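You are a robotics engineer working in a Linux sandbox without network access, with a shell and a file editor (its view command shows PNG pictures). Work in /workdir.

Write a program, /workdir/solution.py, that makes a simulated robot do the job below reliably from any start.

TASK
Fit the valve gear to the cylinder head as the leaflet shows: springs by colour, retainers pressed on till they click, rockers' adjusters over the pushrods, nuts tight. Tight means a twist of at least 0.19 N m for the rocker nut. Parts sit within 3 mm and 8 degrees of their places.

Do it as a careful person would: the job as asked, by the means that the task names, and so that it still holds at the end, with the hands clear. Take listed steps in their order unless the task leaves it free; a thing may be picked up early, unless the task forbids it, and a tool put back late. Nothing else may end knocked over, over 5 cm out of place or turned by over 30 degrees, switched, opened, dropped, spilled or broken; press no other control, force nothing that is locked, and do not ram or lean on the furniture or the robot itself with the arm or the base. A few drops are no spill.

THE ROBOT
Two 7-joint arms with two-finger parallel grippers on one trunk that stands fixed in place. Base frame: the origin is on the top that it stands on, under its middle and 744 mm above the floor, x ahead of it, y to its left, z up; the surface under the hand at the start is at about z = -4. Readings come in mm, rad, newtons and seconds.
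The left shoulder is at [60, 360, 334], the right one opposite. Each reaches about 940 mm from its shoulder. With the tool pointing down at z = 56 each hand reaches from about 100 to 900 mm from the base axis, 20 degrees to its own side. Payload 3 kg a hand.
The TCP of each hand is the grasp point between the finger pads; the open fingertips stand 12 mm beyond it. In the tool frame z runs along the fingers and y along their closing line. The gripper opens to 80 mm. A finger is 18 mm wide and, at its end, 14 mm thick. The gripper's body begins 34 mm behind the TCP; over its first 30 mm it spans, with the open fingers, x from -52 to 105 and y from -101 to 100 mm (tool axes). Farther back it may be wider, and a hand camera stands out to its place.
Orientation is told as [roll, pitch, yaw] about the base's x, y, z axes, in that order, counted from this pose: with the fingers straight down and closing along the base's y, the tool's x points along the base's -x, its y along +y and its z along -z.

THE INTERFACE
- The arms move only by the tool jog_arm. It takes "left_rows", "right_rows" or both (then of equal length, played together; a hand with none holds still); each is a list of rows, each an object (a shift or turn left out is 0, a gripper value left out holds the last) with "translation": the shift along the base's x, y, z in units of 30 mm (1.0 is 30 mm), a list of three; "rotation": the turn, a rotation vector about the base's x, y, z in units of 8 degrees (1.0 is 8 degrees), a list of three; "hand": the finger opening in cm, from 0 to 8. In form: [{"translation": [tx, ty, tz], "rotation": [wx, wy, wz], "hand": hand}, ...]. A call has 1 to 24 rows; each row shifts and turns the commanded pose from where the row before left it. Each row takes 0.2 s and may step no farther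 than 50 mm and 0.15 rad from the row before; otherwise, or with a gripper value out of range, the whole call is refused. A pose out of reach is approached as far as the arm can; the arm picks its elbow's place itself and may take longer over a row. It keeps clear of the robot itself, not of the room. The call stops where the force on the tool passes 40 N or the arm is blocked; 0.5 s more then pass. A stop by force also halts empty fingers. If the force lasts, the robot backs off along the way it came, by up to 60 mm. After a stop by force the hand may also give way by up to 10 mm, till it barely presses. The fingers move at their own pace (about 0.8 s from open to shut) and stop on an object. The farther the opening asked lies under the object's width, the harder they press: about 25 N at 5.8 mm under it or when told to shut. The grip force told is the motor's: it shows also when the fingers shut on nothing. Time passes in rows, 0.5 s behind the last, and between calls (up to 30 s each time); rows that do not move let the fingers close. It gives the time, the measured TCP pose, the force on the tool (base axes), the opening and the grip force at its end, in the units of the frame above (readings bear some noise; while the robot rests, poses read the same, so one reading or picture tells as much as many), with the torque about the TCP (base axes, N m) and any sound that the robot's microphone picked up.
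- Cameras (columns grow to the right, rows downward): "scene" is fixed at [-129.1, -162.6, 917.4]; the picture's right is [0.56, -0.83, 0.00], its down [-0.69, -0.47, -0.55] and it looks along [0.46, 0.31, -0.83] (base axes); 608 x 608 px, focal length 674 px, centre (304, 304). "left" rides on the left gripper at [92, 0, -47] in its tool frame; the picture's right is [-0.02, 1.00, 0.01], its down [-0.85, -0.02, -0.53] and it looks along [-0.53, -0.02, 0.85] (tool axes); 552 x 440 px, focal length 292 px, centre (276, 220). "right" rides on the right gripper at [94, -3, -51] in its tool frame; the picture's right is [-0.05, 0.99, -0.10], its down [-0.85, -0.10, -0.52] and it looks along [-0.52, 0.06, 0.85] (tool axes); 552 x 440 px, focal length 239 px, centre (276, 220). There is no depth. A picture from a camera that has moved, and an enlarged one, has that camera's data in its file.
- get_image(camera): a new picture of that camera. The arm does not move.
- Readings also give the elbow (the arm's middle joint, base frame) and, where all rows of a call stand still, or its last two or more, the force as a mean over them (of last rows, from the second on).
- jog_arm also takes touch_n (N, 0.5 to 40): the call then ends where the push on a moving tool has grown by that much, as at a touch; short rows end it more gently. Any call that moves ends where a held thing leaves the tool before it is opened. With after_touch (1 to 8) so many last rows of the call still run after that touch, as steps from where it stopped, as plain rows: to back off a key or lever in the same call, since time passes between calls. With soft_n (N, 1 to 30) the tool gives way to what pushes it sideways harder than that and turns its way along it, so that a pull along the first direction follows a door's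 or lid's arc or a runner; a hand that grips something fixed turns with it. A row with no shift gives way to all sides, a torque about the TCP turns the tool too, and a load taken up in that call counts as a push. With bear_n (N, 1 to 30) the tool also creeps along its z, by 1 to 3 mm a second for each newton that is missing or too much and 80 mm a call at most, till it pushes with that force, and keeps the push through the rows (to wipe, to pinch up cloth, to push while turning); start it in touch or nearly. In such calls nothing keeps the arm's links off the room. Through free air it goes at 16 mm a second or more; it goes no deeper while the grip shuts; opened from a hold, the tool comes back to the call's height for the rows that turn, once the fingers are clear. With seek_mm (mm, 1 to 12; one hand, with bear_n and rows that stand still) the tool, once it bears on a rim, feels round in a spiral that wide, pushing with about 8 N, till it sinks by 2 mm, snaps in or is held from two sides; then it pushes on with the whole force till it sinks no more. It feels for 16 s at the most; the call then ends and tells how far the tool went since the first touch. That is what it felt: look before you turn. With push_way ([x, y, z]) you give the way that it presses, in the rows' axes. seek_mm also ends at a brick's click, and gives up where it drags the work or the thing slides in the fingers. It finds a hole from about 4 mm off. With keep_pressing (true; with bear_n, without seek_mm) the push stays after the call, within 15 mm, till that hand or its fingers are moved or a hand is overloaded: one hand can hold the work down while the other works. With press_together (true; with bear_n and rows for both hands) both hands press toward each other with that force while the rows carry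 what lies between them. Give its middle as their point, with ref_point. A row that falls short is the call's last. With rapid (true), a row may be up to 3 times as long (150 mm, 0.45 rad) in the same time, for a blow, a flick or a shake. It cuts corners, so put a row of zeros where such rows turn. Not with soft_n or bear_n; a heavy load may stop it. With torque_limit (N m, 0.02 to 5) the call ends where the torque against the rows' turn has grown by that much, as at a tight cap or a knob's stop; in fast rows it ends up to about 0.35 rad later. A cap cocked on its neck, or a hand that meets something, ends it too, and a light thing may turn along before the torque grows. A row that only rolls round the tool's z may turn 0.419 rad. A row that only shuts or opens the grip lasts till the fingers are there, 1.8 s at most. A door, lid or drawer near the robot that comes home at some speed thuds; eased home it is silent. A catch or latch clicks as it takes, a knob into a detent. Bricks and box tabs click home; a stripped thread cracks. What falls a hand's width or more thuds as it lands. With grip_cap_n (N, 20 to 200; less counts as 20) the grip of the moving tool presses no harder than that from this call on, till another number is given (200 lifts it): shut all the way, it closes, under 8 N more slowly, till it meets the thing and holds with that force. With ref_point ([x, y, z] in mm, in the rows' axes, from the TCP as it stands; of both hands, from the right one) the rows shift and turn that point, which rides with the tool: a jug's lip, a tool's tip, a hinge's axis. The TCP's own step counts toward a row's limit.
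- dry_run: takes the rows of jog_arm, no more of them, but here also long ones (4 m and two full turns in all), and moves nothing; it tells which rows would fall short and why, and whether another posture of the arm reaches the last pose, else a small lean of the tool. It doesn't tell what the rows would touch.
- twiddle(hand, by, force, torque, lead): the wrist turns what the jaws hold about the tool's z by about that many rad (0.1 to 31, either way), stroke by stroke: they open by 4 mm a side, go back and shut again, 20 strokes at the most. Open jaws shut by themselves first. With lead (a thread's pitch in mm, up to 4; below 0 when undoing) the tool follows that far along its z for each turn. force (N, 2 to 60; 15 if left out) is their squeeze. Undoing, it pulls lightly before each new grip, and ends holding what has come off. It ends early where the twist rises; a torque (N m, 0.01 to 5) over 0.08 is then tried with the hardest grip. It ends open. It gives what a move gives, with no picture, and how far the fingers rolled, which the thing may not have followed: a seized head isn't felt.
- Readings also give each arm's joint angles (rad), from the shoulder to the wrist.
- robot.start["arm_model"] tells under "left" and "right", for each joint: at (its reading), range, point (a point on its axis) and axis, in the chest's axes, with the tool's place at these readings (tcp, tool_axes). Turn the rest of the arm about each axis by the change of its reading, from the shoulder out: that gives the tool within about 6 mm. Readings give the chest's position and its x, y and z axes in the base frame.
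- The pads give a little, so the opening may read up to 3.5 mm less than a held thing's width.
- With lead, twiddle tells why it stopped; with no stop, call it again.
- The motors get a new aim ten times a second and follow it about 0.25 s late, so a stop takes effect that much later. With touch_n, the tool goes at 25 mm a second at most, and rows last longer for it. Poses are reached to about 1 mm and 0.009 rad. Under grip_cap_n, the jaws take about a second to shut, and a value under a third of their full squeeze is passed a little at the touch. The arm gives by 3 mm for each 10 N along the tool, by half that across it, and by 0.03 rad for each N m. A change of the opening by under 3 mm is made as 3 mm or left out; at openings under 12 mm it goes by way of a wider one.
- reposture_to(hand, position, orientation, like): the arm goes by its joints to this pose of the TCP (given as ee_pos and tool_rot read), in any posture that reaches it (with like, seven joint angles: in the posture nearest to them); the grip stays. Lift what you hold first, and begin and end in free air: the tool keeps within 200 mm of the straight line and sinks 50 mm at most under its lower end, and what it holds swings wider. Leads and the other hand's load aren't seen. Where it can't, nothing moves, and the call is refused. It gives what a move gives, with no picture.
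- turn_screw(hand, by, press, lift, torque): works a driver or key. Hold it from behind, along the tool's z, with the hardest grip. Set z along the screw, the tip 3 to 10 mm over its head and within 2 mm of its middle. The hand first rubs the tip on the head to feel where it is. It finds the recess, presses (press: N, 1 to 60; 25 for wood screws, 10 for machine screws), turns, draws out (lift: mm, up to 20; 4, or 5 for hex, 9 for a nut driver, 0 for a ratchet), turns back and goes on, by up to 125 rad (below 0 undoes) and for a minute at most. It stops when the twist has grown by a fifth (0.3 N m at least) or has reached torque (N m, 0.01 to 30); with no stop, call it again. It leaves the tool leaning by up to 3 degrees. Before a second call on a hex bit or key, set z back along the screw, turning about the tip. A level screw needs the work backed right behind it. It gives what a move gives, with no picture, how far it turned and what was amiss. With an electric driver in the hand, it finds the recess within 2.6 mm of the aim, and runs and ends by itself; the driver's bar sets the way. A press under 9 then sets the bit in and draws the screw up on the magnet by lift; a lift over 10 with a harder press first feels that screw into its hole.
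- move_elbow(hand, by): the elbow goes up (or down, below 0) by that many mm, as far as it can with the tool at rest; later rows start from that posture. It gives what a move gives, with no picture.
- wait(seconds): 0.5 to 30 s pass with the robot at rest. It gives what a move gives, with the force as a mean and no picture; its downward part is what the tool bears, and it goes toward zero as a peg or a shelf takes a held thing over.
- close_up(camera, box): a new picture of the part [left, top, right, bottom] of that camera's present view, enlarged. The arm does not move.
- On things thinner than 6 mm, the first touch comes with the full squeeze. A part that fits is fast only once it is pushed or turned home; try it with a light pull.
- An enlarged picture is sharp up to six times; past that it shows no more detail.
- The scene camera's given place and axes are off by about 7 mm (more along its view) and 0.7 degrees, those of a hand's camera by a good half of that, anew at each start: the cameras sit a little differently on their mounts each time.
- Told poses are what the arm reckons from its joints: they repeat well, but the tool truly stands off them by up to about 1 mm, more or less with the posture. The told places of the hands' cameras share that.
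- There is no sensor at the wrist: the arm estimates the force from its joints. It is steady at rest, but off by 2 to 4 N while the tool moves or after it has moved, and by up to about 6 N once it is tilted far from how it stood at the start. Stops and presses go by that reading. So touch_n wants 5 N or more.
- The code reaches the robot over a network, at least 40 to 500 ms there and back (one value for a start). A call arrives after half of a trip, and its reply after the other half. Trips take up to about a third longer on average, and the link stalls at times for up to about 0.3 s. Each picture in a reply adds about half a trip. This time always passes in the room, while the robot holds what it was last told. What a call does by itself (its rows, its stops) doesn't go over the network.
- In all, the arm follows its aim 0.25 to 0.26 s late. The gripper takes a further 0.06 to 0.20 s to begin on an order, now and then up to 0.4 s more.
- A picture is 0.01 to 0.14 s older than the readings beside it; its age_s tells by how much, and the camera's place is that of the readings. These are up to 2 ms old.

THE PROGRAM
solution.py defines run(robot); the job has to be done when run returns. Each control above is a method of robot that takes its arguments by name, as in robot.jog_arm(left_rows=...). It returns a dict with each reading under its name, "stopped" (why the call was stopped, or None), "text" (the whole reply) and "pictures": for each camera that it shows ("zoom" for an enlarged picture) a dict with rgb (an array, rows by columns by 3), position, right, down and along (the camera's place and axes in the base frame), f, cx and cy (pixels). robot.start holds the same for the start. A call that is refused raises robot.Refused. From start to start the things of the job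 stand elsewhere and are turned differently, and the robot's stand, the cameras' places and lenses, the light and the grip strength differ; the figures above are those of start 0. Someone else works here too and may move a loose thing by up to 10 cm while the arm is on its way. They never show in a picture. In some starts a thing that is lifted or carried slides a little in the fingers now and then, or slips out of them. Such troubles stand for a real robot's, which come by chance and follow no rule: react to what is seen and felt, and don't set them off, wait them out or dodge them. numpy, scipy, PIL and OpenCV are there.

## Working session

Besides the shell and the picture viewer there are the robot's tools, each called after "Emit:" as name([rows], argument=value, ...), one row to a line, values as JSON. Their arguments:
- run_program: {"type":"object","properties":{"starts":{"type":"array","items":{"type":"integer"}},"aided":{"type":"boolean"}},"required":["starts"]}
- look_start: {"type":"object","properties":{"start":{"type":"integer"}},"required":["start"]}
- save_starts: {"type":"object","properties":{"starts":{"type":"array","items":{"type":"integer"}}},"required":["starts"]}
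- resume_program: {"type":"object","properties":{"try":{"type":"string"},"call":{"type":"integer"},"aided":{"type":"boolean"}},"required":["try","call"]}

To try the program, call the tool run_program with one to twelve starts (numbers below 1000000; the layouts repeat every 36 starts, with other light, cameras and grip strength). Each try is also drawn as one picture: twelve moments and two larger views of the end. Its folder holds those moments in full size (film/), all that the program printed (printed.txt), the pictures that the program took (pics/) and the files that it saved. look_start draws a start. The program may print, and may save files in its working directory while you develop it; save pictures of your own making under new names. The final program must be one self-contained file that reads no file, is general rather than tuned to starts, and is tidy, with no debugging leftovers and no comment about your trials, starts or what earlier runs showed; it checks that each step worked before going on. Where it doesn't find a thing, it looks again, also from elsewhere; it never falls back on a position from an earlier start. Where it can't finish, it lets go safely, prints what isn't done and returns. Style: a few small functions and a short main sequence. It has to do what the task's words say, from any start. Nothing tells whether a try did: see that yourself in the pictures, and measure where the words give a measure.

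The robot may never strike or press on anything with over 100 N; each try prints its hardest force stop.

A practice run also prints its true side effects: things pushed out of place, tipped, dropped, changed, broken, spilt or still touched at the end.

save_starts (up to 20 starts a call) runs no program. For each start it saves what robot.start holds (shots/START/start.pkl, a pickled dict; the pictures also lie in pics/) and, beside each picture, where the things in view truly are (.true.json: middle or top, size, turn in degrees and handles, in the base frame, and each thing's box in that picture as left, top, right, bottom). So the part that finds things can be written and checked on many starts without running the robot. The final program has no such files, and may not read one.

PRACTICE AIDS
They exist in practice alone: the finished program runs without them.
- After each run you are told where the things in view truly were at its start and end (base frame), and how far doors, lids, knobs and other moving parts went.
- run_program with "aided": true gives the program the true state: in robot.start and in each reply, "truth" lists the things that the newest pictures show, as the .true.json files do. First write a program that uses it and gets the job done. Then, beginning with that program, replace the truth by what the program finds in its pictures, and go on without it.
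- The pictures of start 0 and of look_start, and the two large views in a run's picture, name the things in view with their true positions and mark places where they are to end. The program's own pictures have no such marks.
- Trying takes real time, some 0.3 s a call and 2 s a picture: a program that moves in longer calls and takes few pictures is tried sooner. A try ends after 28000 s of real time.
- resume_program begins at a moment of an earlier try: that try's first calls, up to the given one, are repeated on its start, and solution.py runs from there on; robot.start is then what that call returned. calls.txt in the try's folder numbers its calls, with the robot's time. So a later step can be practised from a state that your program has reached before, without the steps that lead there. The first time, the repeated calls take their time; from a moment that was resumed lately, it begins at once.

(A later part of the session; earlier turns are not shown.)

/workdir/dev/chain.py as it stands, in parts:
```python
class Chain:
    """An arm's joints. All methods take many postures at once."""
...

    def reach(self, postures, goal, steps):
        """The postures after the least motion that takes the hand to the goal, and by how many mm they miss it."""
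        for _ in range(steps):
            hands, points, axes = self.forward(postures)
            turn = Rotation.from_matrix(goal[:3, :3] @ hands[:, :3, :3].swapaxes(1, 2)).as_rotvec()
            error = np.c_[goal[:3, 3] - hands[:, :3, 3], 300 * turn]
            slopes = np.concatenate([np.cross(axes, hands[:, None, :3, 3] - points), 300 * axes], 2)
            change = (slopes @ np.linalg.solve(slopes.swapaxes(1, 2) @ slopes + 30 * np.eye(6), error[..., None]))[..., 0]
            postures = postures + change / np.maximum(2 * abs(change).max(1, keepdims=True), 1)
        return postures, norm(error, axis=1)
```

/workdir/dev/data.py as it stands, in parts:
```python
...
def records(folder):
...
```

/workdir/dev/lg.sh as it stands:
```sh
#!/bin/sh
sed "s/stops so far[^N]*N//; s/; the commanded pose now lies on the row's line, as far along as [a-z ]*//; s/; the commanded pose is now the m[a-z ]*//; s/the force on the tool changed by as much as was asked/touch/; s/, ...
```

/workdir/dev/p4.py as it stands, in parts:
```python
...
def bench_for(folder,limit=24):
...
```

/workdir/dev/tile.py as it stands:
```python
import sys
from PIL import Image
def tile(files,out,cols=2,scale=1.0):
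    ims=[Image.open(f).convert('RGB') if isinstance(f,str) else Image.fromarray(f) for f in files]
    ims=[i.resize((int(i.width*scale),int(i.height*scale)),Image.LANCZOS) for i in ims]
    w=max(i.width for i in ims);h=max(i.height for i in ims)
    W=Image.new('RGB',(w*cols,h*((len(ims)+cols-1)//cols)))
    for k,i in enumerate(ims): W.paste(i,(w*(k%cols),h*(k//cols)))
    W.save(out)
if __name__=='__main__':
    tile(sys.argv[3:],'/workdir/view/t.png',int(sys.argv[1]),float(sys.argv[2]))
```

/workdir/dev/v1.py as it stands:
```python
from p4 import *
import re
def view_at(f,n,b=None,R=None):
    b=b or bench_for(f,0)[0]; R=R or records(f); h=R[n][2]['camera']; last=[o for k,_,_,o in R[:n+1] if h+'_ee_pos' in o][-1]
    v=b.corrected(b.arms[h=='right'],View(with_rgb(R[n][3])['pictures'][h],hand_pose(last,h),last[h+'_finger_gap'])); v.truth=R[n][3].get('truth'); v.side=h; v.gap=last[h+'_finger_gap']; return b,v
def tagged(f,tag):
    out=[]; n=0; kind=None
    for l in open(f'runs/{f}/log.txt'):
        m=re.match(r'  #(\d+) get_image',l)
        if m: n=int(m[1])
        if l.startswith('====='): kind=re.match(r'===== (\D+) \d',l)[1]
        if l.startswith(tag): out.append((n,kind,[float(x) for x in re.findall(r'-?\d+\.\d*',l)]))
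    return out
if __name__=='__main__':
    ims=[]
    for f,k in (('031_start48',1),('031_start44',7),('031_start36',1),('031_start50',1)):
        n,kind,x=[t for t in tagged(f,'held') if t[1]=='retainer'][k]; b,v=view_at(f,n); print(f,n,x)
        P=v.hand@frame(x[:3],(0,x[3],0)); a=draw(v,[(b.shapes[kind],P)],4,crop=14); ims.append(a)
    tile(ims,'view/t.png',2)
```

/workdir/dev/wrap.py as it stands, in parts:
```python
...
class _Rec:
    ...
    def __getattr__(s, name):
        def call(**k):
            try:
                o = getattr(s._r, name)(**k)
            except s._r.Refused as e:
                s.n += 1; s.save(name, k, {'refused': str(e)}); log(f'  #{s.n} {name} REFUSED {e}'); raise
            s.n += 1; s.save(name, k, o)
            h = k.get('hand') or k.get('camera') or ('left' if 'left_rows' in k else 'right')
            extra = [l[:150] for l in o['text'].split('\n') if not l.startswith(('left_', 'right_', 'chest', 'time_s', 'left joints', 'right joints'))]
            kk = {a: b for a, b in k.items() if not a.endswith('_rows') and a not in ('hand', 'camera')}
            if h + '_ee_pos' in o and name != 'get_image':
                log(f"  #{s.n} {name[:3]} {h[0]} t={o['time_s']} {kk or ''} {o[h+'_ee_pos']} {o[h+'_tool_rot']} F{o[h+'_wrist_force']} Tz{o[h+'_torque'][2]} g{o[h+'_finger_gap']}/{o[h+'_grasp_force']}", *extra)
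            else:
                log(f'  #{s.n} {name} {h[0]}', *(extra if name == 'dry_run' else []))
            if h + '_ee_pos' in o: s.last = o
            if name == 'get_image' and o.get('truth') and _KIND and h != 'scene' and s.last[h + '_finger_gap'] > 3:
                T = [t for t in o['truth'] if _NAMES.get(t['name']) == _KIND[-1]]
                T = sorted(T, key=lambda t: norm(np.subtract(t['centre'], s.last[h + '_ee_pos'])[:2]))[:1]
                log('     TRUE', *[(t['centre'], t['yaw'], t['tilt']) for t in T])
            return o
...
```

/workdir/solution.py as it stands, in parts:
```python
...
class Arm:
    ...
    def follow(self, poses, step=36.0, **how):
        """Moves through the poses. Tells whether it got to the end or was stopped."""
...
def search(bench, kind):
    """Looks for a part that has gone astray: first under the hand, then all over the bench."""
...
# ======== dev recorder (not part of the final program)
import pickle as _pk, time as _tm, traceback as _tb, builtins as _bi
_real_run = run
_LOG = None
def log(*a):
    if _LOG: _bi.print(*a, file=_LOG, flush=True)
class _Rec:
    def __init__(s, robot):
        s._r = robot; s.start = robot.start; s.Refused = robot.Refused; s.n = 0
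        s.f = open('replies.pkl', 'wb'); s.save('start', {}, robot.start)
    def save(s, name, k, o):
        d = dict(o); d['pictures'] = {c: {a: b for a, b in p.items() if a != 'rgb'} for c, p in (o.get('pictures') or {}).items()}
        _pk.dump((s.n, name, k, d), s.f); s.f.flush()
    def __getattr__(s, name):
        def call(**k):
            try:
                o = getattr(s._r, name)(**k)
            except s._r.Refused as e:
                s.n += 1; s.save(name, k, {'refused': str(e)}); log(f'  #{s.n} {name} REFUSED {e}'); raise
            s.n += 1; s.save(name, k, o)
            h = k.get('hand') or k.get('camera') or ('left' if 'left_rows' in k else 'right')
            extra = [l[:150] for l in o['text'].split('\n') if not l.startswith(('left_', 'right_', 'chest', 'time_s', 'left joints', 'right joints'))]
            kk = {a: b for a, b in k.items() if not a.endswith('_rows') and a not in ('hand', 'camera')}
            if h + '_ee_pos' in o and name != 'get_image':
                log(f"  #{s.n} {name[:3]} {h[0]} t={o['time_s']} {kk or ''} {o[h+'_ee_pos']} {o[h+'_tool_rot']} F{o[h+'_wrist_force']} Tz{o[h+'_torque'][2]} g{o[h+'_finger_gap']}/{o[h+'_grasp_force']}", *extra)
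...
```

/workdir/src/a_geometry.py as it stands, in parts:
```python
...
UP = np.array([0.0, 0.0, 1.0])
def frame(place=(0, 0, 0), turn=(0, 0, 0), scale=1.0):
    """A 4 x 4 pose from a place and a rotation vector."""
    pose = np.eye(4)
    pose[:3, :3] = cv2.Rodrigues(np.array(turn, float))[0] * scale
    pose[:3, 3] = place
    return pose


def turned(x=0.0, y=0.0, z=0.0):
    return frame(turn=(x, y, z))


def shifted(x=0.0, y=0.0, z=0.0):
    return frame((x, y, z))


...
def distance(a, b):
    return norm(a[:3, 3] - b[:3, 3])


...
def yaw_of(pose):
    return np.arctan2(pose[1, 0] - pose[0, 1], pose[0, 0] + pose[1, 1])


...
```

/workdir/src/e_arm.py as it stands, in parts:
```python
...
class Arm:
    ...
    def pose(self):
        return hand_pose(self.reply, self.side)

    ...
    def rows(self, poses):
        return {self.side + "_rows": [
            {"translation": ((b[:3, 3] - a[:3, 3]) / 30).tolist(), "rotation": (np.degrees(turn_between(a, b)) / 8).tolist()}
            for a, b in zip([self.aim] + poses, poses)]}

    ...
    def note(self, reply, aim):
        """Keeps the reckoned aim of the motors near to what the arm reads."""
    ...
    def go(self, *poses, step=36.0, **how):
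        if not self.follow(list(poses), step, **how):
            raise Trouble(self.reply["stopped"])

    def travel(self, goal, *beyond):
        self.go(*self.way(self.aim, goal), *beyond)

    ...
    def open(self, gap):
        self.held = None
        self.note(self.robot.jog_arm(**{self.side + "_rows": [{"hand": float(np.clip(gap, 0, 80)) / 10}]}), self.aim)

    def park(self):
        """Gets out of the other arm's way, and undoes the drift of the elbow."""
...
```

View /workdir/view/t.png

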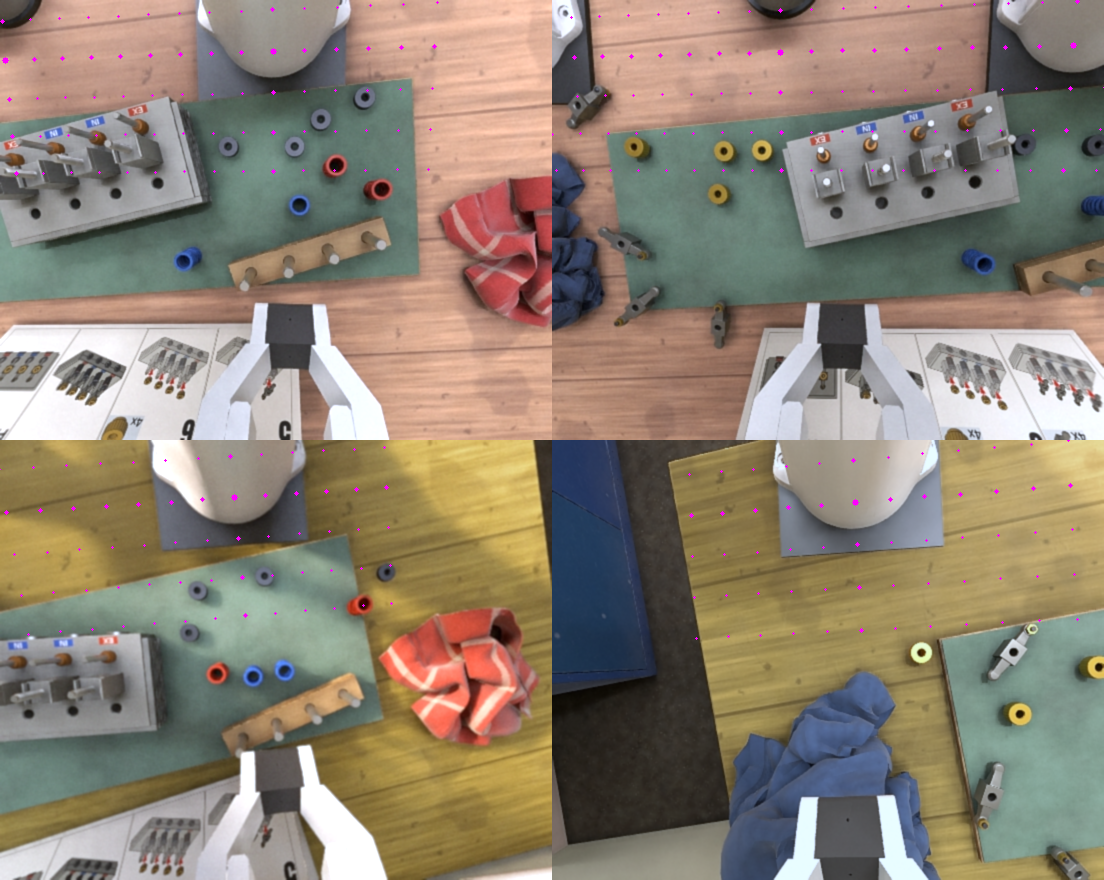

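```bash
cd /workdir && export OMP_NUM_THREADS=1 OPENBLAS_NUM_THREADS=1 && sed -i 's/def reach(self, postures, goal, steps):/def reach(self, postures, goal, steps=3, free=1):/; s/300 \* axes\], 2)$/300 * axes], 2) * free/' dev/chain.py && cat src/a_geometry.py src/b_parts.py src/c_view.py src/d_find.py src/e_arm.py dev/chain.py > solution.py && cat >> solution.py <<'E'


def run(robot):
    import re
    np.set_printoptions(precision=2, suppress=True, linewidth=200)
    L, Rr = Arm(robot, 'left'), Arm(robot, 'right')
    for arm in (L, Rr):
        raised = shifted(z=max(330 - arm.aim[2, 3], 0)) @ arm.aim
        arm.go(raised, shifted(x=min(450 - raised[0, 3], 0)) @ raised)
    Rr.park(); L.open(36); Rr.open(36)
    def seed(arm, pose, q5):
        az = np.arctan2(*(pose[:2, 3] - arm.shoulder)[::-1]); s = arm.sign
        q7 = (s * (yaw_of(pose) - az) - q5 + 0.785 + np.pi) % (2 * np.pi) - np.pi - 0.785
        free = np.ones((7, 1)); free[4 if q5 else 2] = 0
        return Chain(robot.start, arm.side).reach(np.array([[-s * az, 0, 0, 2.7, q5, -0.3 if q5 else 0.6, q7]]), pose, 15, free)[0][0]
    def rep(arm, pose, like):
        t = arm.reply['time_s']
        try:
            arm.note(robot.reposture_to(hand=arm.side, position=pose[:3, 3].tolist(), orientation=Rotation.from_matrix(pose[:3, :3]).as_euler('xyz').tolist(), like=like.tolist()), pose)
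        except robot.Refused as e: print('REF', e)
        print('rep', round(arm.reply['time_s'] - t, 1), like, arm.joints, round(distance(arm.pose, pose), 1), arm.reply['stopped'] or '')
    def dry(arm, poses):
        t = robot.dry_run(**arm.rows(poses))['text']
        m = re.search(r'\(row (\d): (.*?); short by ([\d.]+)', t)
        return (m[1] + ':' + m[2].replace('the arm would meet the ', '').replace(' at its end (1 is at the shoulder)', '') + ':' + m[3]) if m else 'ok'
    def at(az, r, z, pitch=0, yaw=0, arm=L):
        return frame((60, 360, 0), az * UP) @ frame((r, 0, z), (0, pitch, 0)) @ turned(z=yaw)
    for az in (-0.6, 0, 0.9):
        lane = at(az, 320, 260); L.travel(lane); rep(L, lane, seed(L, lane, 0))
        print('planar', az, [(p, dry(L, [at(az, 300, 200, p), at(az, 220, 15, p), at(az, 60, 15, p)])) for p in (0.55, 0.7, 0.85)])
        for q5 in (2.3, -2.3):
            lane = at(az, 320, 260, 0, 0); L.travel(lane)
            hover = at(az, 250, 230, -0.3, np.pi); rep(L, hover, seed(L, hover, q5))
            print('flip', az, [(p, dry(L, [at(az, 190, 45, p, np.pi), at(az, 190, 15, p, np.pi), at(az, 60, 15, p, np.pi)])) for p in (0, 0.15, 0.3)])
            rep(L, lane, seed(L, lane, 0))
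    L.travel(frame((330, 60, 260)))
    print('post', [(z, y, dry(L, [frame((300, 0, z), y * UP), frame((0, 0, z), y * UP)])) for z in (15, 150) for y in (0, -1.57, -3.1)])
    L.park(); Rr.travel(frame((380, 200, 260)))
    print('other', [(az, p, dry(Rr, [frame(at(az, r, z)[:3, 3], (p, 0, 0)) @ turned(z=2.4) for r, z in ((300, 200), (260, 15), (60, 15))])) for az in (-1.2, -0.6, -0.1) for p in (0, 0.3)])
E
```

```text
(no output)
```

Emit:
run_program(starts=[49])

```text
start 49: the program ran to its end; ended at 106 s after 73 calls; force stops 0; side effects: none; picture: runs/032_start49/film.png
truly, at the start (base frame, mm): cylinder head middle [254.0, 143.0, 63.0], turned -77.0 degrees; red valve spring middle [275.0, 487.0, 22.0], turned -154.0 degrees; pushrod middle [379.0, 332.0, 44.0], turned 61.0 degrees; rocker arm middle [165.0, -269.0, 1.0], turned -141.0 degrees; blue valve spring middle [293.0, 392.0, 22.0], turned 102.0 degrees; pushrod middle [364.0, 380.0, 44.0], turned 173.0 degrees; rocker arm middle [465.0, -90.0, 6.0], turned 81.0 degrees; blue valve spring middle [363.0, 249.0, 22.0], turned 137.0 degrees; pushrod middle [349.0, 428.0, 44.0], turned 62.0 degrees; rocker arm middle [436.0, -199.0, 16.0], turned -139.0 degrees; red valve spring middle [247.0, 435.0, 22.0], turned 128.0 degrees; pushrod middle [333.0, 476.0, 44.0], turned -134.0 degrees; rocker arm middle [348.0, -214.0, 16.0], turned -28.0 degrees; spring retainer middle [163.0, 473.0, 9.0], turned 114.0 degrees; rocker nut middle [226.0, -21.0, 14.0], turned -9.0 degrees; spring retainer middle [188.0, 419.0, 9.0], turned 81.0 degrees
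truly, at the end (base frame, mm): cylinder head middle [254.0, 143.0, 63.0], turned -77.0 degrees; red valve spring middle [275.0, 487.0, 22.0], turned -154.0 degrees; pushrod middle [379.0, 332.0, 44.0], turned 61.0 degrees; blue valve spring middle [293.0, 392.0, 22.0], turned 102.0 degrees; pushrod middle [364.0, 380.0, 44.0], turned 173.0 degrees; rocker arm middle [465.0, -90.0, 6.0], turned 81.0 degrees; blue valve spring middle [363.0, 249.0, 22.0], turned 137.0 degrees; pushrod middle [349.0, 428.0, 44.0], turned 62.0 degrees; rocker arm middle [436.0, -199.0, 16.0], turned -139.0 degrees; red valve spring middle [247.0, 435.0, 22.0], turned 128.0 degrees; pushrod middle [333.0, 476.0, 44.0], turned -134.0 degrees; rocker arm middle [348.0, -214.0, 16.0], turned -28.0 degrees; spring retainer middle [220.0, 387.0, 9.0], turned 26.0 degrees; rocker nut middle [281.0, -79.0, 14.0], turned -85.0 degrees; spring retainer middle [219.0, 302.0, 9.0], turned 102.0 degrees; rocker nut middle [221.0, -188.0, 14.0], turned -39.0 degrees
 0.61] 0.6 
flip -0.6 [(0, '1:joint 5:58.0'), (0.15, '3:joint 1, 4, 6:108.0'), (0.3, '1:joint 1, 6:15.0')]
rep 5.1 [ 0.6  -0.64  0.    2.87  0.    0.91  0.  ] [ 0.58 -0.64  0.02  2.87  0.01  0.91 -0.01] 0.3 
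rep 4.5 [-0.44 -0.68  0.65  2.88 -2.3  -0.73 -1.07] [ 0.02 -0.52  0.35  2.81 -2.67 -0.58 -0.62] 0.1 
flip -0.6 [(0, '1:joint 5:58.0'), (0.15, '3:joint 3:90.0'), (0.3, "3:robot's body:81.0")]
rep 5.1 [ 0.6  -0.64  0.    2.87  0.    0.91  0.  ] [ 0.59 -0.64  0.01  2.87  0.01  0.92 -0.  ] 0.6 
rep 1.2 [ 0.   -0.64  0.    2.87  0.    0.91  0.  ] [ 0.   -0.64 -0.01  2.87  0.    0.91 -0.  ] 0.2 
planar 0 [(0.55, '3:joint 4:99.0'), (0.7, "3:robot's body:84.0"), (0.85, "3:robot's body:69.0")]
rep 4.5 [ 1.04 -0.68 -0.65  2.88  2.3  -0.73  1.07] [ 0.57 -0.52 -0.35  2.81  2.69 -0.57  0.59] 0.6 
flip 0 [(0, '1:joint 5:58.0'), (0.15, '3:joint 4, 6:102.0'), (0.3, "3:robot's body:79.0")]
rep 5.1 [ 0.   -0.64  0.    2.87  0.    0.91  0.  ] [-0.01 -0.64  0.01  2.87  0.01  0.91 -0.01] 0.5 
rep 4.5 [-1.04 -0.68  0.65  2.88 -2.3  -0.73 -1.06] [-0.58 -0.52  0.36  2.81 -2.68 -0.57 -0.6 ] 0.4 
flip 0 [(0, '1:joint 5:58.0'), (0.15, "3:robot's body:116.0"), (0.3, "3:robot's body:79.0")]
rep 5.1 [ 0.   -0.64  0.    2.87  0.    0.91  0.  ] [ 0.01 -0.64 -0.01  2.87  0.    0.92 -0.  ] 0.6 
rep 1.4 [-0.9  -0.64  0.    2.87  0.    0.91  0.  ] [-0.89 -0.64 -0.01  2.87 -0.01  0.91  0.  ] 0.7 
planar 0.9 [(0.55, '3:joint 4:98.0'), (0.7, "3:robot's body:76.0"), (0.85, "3:robot's body:61.0")]
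rep 4.7 [ 0.14 -0.68 -0.65  2.88  2.3  -0.73  1.07] [-0.34 -0.51 -0.35  2.8   2.7  -0.57  0.58] 0.4 
flip 0.9 [(0, '1:joint 5:58.0'), (0.15, '3:joint 3:84.0'), (0.3, "3:robot's body:72.0")]
rep 5.4 [-0.9  -0.64  0.    2.87  0.    0.91  0.  ] [-0.89 -0.64 -0.02  2.87 -0.01  0.92  0.01] 0.5 
rep 4.5 [-1.94 -0.68  0.65  2.88 -2.3  -0.73 -1.06] [-1.46 -0.51  0.34  2.81 -2.7  -0.57 -0.58] 0.6 
flip 0.9 [(0, '1:joint 5:58.0'), (0.15, "1:robot's body:46.0"), (0.3, '1:joint 1, 6:55.0')]
rep 5.3 [-0.9  -0.64  0.    2.87  0.    0.91  0.  ] [-0.9  -0.64 -0.    2.87 -0.    0.91  0.  ] 0.7 
post [(15, 0, "2:robot's body:142.0"), (15, -1.57, "2:robot's body:144.0"), (15, -3.1, "2:robot's body:86.0"), (150, 0, "2:robot's body:125.0"), (150, -1.57, "2:robot's body:100.0"), (150, -3.1, "2:robot's body:63.0")]
other [(-1.2, 0, "3:robot's body:98.0"), (-1.2, 0.3, "3:robot's body:83.0"), (-0.6, 0, '3:other arm:98.0'), (-0.6, 0.3, "3:robot's body:89.0"), (-0.1, 0, '2:other arm:130.0'), (-0.1, 0.3, '3:other arm:179.0')]
```

```bash
cd /workdir && python3 - <<'E'
s=open('solution.py').read(); s=s[:s.index("    for az in (-0.6, 0, 0.9):")]
s+='''    import pickle
    out = []
    def real(arm, pose):
        try: arm.follow([pose], 20)
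        except Trouble: pass
        m = re.search(r'\\(row \\d+: (.*?); short', arm.reply['text'])
        out.append((arm.side, m and m[1], {k: v for k, v in arm.reply.items() if k not in ('pictures', 'truth')})); arm.aim = arm.pose
        return arm.pose[:3, 3].round(), m and m[1][-10:]
    L.park(); print(L.joints)
    for az in (-1.3, -0.6, -0.1, 0.3):
        for yaw in (0.5, 2.4):
            lane = frame(at(az, 330, 260)[:3, 3] - (0, 40 * (az > 0), 0), yaw * UP); Rr.travel(lane); rep(Rr, lane, seed(Rr, lane, 0))
            print(az, yaw, [dry(Rr, [frame(at(az, r, z)[:3, 3], (p, 0, 0)) @ turned(z=yaw) for r, z in ((300, 200), (260, 15), (60, 15))]) for p in (0, 0.3)], end=' ')
            for z in (140, 220):
                print(real(Rr, frame(at(az, 300, z)[:3, 3], yaw * UP)), real(Rr, frame(at(az, 150, z)[:3, 3], yaw * UP)), end=' '); Rr.follow([lane])
            print()
    for y in (-60, 100):
        lane = frame((350, y, 260), 2.9 * UP); Rr.travel(lane); rep(Rr, lane, seed(Rr, lane, 0)); print(real(Rr, frame((30, y, 240), 2.9 * UP))); Rr.follow([lane])
    Rr.park()
    for y in (60, -100, -260, -380):
        lane = frame((350, y, 260), -2.9 * UP); L.travel(lane); rep(L, lane, seed(L, lane, 0)); print(real(L, frame((30, y, 240), -2.9 * UP))); L.follow([lane])
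    pickle.dump(({k: v for k, v in robot.start.items() if k != 'pictures'}, out), open('k.pkl', 'wb'))
'''
s=s.replace("        print('rep', round","        0 and print('rep', round")
open('solution.py','w').write(s)
E
```

```text
(no output)
```

Emit:
run_program(starts=[53], aided=true)

```text
start 53: the program crashed; ended at 132 s after 69 calls; force stops 0; side effects: none; picture: runs/033_start53/film.png
truly, at the start (base frame, mm): cylinder head middle [322.0, -172.0, 68.0], turned -73.0 degrees; red valve spring middle [333.0, 2.0, 28.0], turned -57.0 degrees; pushrod middle [397.0, 28.0, 49.0], turned -146.0 degrees; rocker arm middle [511.0, -507.0, 22.0], turned 50.0 degrees; blue valve spring middle [282.0, 139.0, 28.0], turned -8.0 degrees; pushrod middle [387.0, 76.0, 49.0], turned 79.0 degrees; rocker arm middle [427.0, -89.0, 22.0], turned -62.0 degrees; blue valve spring middle [346.0, 46.0, 28.0], turned -52.0 degrees; pushrod middle [376.0, 124.0, 49.0], turned 46.0 degrees; rocker arm middle [265.0, -484.0, 13.0], turned -59.0 degrees; red valve spring middle [292.0, 85.0, 28.0], turned 91.0 degrees; pushrod middle [366.0, 172.0, 49.0], turned -142.0 degrees; rocker arm middle [586.0, -526.0, 10.0], turned -45.0 degrees; spring retainer middle [147.0, 199.0, 4.0], turned -2.0 degrees; rocker nut middle [331.0, -362.0, 20.0], turned -118.0 degrees; spring retainer middle [187.0, 86.0, 16.0], turned -37.0 degrees
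truly, at the end (base frame, mm): cylinder head middle [322.0, -172.0, 68.0], turned -73.0 degrees; red valve spring middle [333.0, 2.0, 28.0], turned -57.0 degrees; pushrod middle [397.0, 28.0, 49.0], turned -146.0 degrees; rocker arm middle [511.0, -507.0, 22.0], turned 50.0 degrees; blue valve spring middle [282.0, 139.0, 28.0], turned -8.0 degrees; pushrod middle [387.0, 76.0, 49.0], turned 79.0 degrees; rocker arm middle [427.0, -89.0, 22.0], turned -62.0 degrees; blue valve spring middle [346.0, 46.0, 28.0], turned -52.0 degrees; pushrod middle [376.0, 124.0, 49.0], turned 46.0 degrees; rocker arm middle [265.0, -484.0, 13.0], turned -59.0 degrees; red valve spring middle [292.0, 85.0, 28.0], turned 91.0 degrees; pushrod middle [366.0, 172.0, 49.0], turned -142.0 degrees; rocker arm middle [586.0, -526.0, 10.0], turned -45.0 degrees; rocker nut middle [331.0, -362.0, 20.0], turned -118.0 degrees; rocker nut middle [286.0, -411.0, 20.0], turned -158.0 degrees; rocker nut middle [337.0, -435.0, 20.0], turned -94.0 degrees
[-0.96 -0.35 -0.03  2.53 -0.02  0.96 -0.78]
-1.3 0.5 ["3:robot's body:144.0", "3:robot's body:127.0"] (array([140.,  71., 140.]), None) (array([106., 193., 140.]), ' other arm') (array([140.,  72., 220.]), None) (array([114., 164., 220.]), ' other arm') 
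-1.3 2.4 ["3:robot's body:102.0", "3:robot's body:80.0"] (array([140.,  71., 140.]), None) (array([106., 192., 140.]), ' other arm') (array([140.,  71., 220.]), None) (array([117., 158., 220.]), ' other arm') 
-0.6 0.5 ["3:robot's body:136.0", "3:robot's body:130.0"] (array([308., 191., 140.]), None) (array([226., 246., 140.]), ' other arm') (array([308., 191., 220.]), None) (array([245., 234., 220.]), ' other arm') 
-0.6 2.4 ['3:other arm:99.0', "3:robot's body:89.0"] (array([307., 190., 141.]), None) (array([230., 244., 140.]), ' other arm') (array([308., 191., 220.]), None) (array([222., 249., 221.]), ' other arm') 
-0.1 0.5 ["3:robot's body:129.0", "3:robot's body:114.0"] (array([358., 330., 141.]), None) (array([283., 338., 140.]), ' other arm') (array([358., 330., 220.]), None) (array([261., 339., 220.]), ' other arm') 
-0.1 2.4 ["3:robot's body:96.0", "3:robot's body:93.0"] (array([359., 330., 140.]), None) (array([283., 338., 141.]), ' other arm') (array([359., 330., 219.]), None) (array([256., 340., 220.]), ' other arm') 
Traceback (most recent call last):
  File "solution.py", line 723, in run
    lane = frame(at(az, 330, 260)[:3, 3] - (0, 40 * (az > 0), 0), yaw * UP); Rr.travel(lane); rep(Rr, lane, seed(Rr, lane, 0))
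                                                                             ~~~~~~~~~^^^^^^
  File "solution.py", line 614, in travel
    self.go(*self.way(self.aim, goal), *beyond)
    ~~~~~~~^^^^^^^^^^^^^^^^^^^^^^^^^^^^^^^^^^^^
  File "solution.py", line 610, in go
    if not self.follow(list(poses), step, **how):
           ~~~~~~~~~~~^^^^^^^^^^^^^^^^^^^^^^^^^^
  File "solution.py", line 606, in follow
    raise Trouble(f"the {self.side} arm fell short")
<run_path>.Trouble: the right arm fell short
```

```bash
cd /workdir && sh dev/lg.sh 031_start48 | awk '/===== retainer 3/,/INSERT retainer 3/' | tail -n 14 | cut -c1-330;  sh dev/lg.sh 031_start48 | grep 'passed its' | cut -c1-250; export OMP_NUM_THREADS=1; cat > dev/v4.py <<'E'
from v1 import *
f=sys.argv[1]; R=records(f); b=bench_for(f,0)[0]
tile([np.uint8(np.clip(view_at(f,int(n),b,R)[1].rgb,0,255)) for n in sys.argv[2:]],'view/t.png',2)
E
python3 dev/v4.py 031_start50 131 133
```

```text
settled [283.65 338.07   9.07] 0.0 0.48
  #256 jog l t=442.2 {'touch_n': 12} [284.3, 338.6, 52.5] [0.003, -0.155, -2.351] F[-0.2, -0.1, 0.9] Tz-0.02 g38.5/0.1 
     TRUE ([283.0, 339.0, 7.0], 53.0, 0)
near [282.06 337.46   5.8 ] 0.0 0.64 0.7 q [-1.22 -0.54  1.72  3.02  1.47  0.69 -3.3 ]
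  #258 jog l t=443.7  [282.9, 337.6, 40.1] [0.002, -0.155, -2.351] F[0.8, -0.9, 0.1] Tz0.03 g38.5/0.0 
  #259 jog l t=445.6 {'touch_n': 7} [282.6, 338.4, 16.5] [-0.004, -0.148, -2.354] F[-0.6, 0.0, 0.0] Tz0.0 g38.5/0.1 
  #260 jog l t=446.5  [282.6, 338.1, 16.1] [0.0, -0.148, -2.356] F[-0.1, -0.1, -0.2] Tz-0.01 g38.2/0.1  stopped in row 1: the force on the tool passed its limit at 40 N (the readings are from after the stop)
  #261 jog l t=448.1  [282.5, 338.5, 48.2] [0.0, -0.15, -2.355] F[0.2, 0.4, -1.1] Tz-0.05 g38.2/0.0 
  #262 jog l t=450.0  [373.0, 329.0, 201.7] [-0.004, -0.004, -2.355] F[0.1, 0.0, -0.3] Tz0.05 g38.2/0.1 
     TRUE ([283.0, 339.0, 7.0], 53.0, 0)
held [ -1.06   0.01 -11.04] [0.14 0.   0.99] [0.05 0.05]
ranked 6.4
  #264 dry_run l every row is in reach
INSERT retainer 3 left [294.23  33.66  98.82]
  #213 jog l t=371.5 {'bear_n': 22} [298.6, 139.2, 105.8] [0.0, 0.004, -0.295] F[2.3, 0.4, 1.6] Tz-0.05 g13.4/0.1 heard: snap  stopped in row 5: the force on the tool passed its limit at 117 N (the readings are from after the stop)
  #260 jog l t=446.5  [282.6, 338.1, 16.1] [0.0, -0.148, -2.356] F[-0.1, -0.1, -0.2] Tz-0.01 g38.2/0.1  stopped in row 1: the force on the tool passed its limit at 40 N (the readings are from after the stop)
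```

View /workdir/view/t.png

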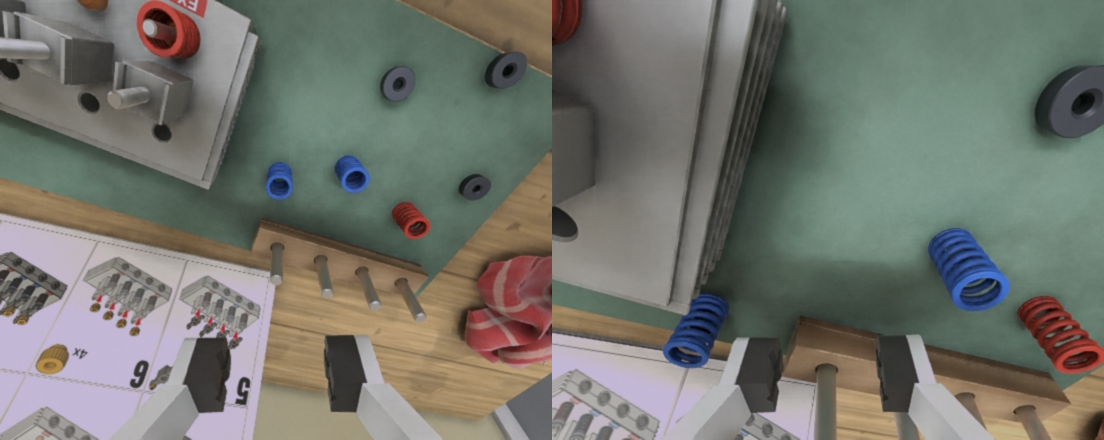

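```bash
cd /workdir && export OMP_NUM_THREADS=1; cat > dev/v5.py <<'E'
from data import *
import os
for d in sorted(glob.glob('runs/*/replies.pkl')):
    f=d.split('/')[1]
    if sys.argv[1:] and f[:3] not in sys.argv[1:]: continue
    R=records(f); g={}; k=0; out=[]
    for n,name,kw,o in R:
        for h in('left','right'):
            if h+'_finger_gap' not in o: continue
            gap,F=o[h+'_finger_gap'],o[h+'_grasp_force']
            if F>15 and gap>5 and h not in g: g[h]=(o['time_s'],o[h+'_ee_pos'],gap); k+=1
            elif h in g and gap<5 and F>0 or h in g and 'left the' in (o['stopped'] or ''):
                out.append(f"   #{n} {name[:3]} gap {g[h][2]} dt {o['time_s']-g[h][0]:.1f} from {np.round(g[h][1])} at {np.round(o[h+'_ee_pos'])} {o.get('heard','')} {o['text'][o['text'].find('stopped'):][:18]}"); del g[h]
            elif h in g and F<5: del g[h]
    if k: print(f,k,*out,sep='\n' if out else ' ')
E
python3 dev/v5.py | tr '\n' '|'
```

```text
016_start0|1|   #8 jog gap 21.3 dt 1.5 from [345. 577.  40.] at [344. 577. 157.]  stopped in row 4 (|017_start0 4|018_start0 3|019_start0 10|020_start0 12|021_start0 3|022_start0 30|023_start0 1|025_start36|8|   #126 jog gap 22.0 dt 1.5 from [289. 494.  23.] at [288. 495.  54.]  stopped in row 4 (|025_start38 7|025_start39 5|026_start1 1|026_start10 1|026_start13 2|026_start2 1|026_start27 1|026_start7 1|027_start1 11|027_start10|15|   #372 jog gap 25.0 dt 9.3 from [ 384. -212.   25.] at [ 389. -199.  158.] thud stopped in row 3 (|027_start13 6|027_start2|16|   #225 jog gap 24.2 dt 1.4 from [152. -43.  30.] at [152. -43.  61.]  stopped in row 4 (|   #429 jog gap 24.5 dt 1.5 from [ 390. -109.   36.] at [ 390. -108.   68.]  stopped in row 4 (|027_start27 4|027_start7 5|031_start36|28|   #612 jog gap 10.4 dt 1.4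 from [413. 467.  73.] at [414. 467. 103.]  stopped in row 4 (|   #737 jog gap 18.3 dt 1.4 from [199.  44.  24.] at [199.  45.  54.]  stopped in row 4 (|031_start44 7|031_start48 6|031_start50 8|
```

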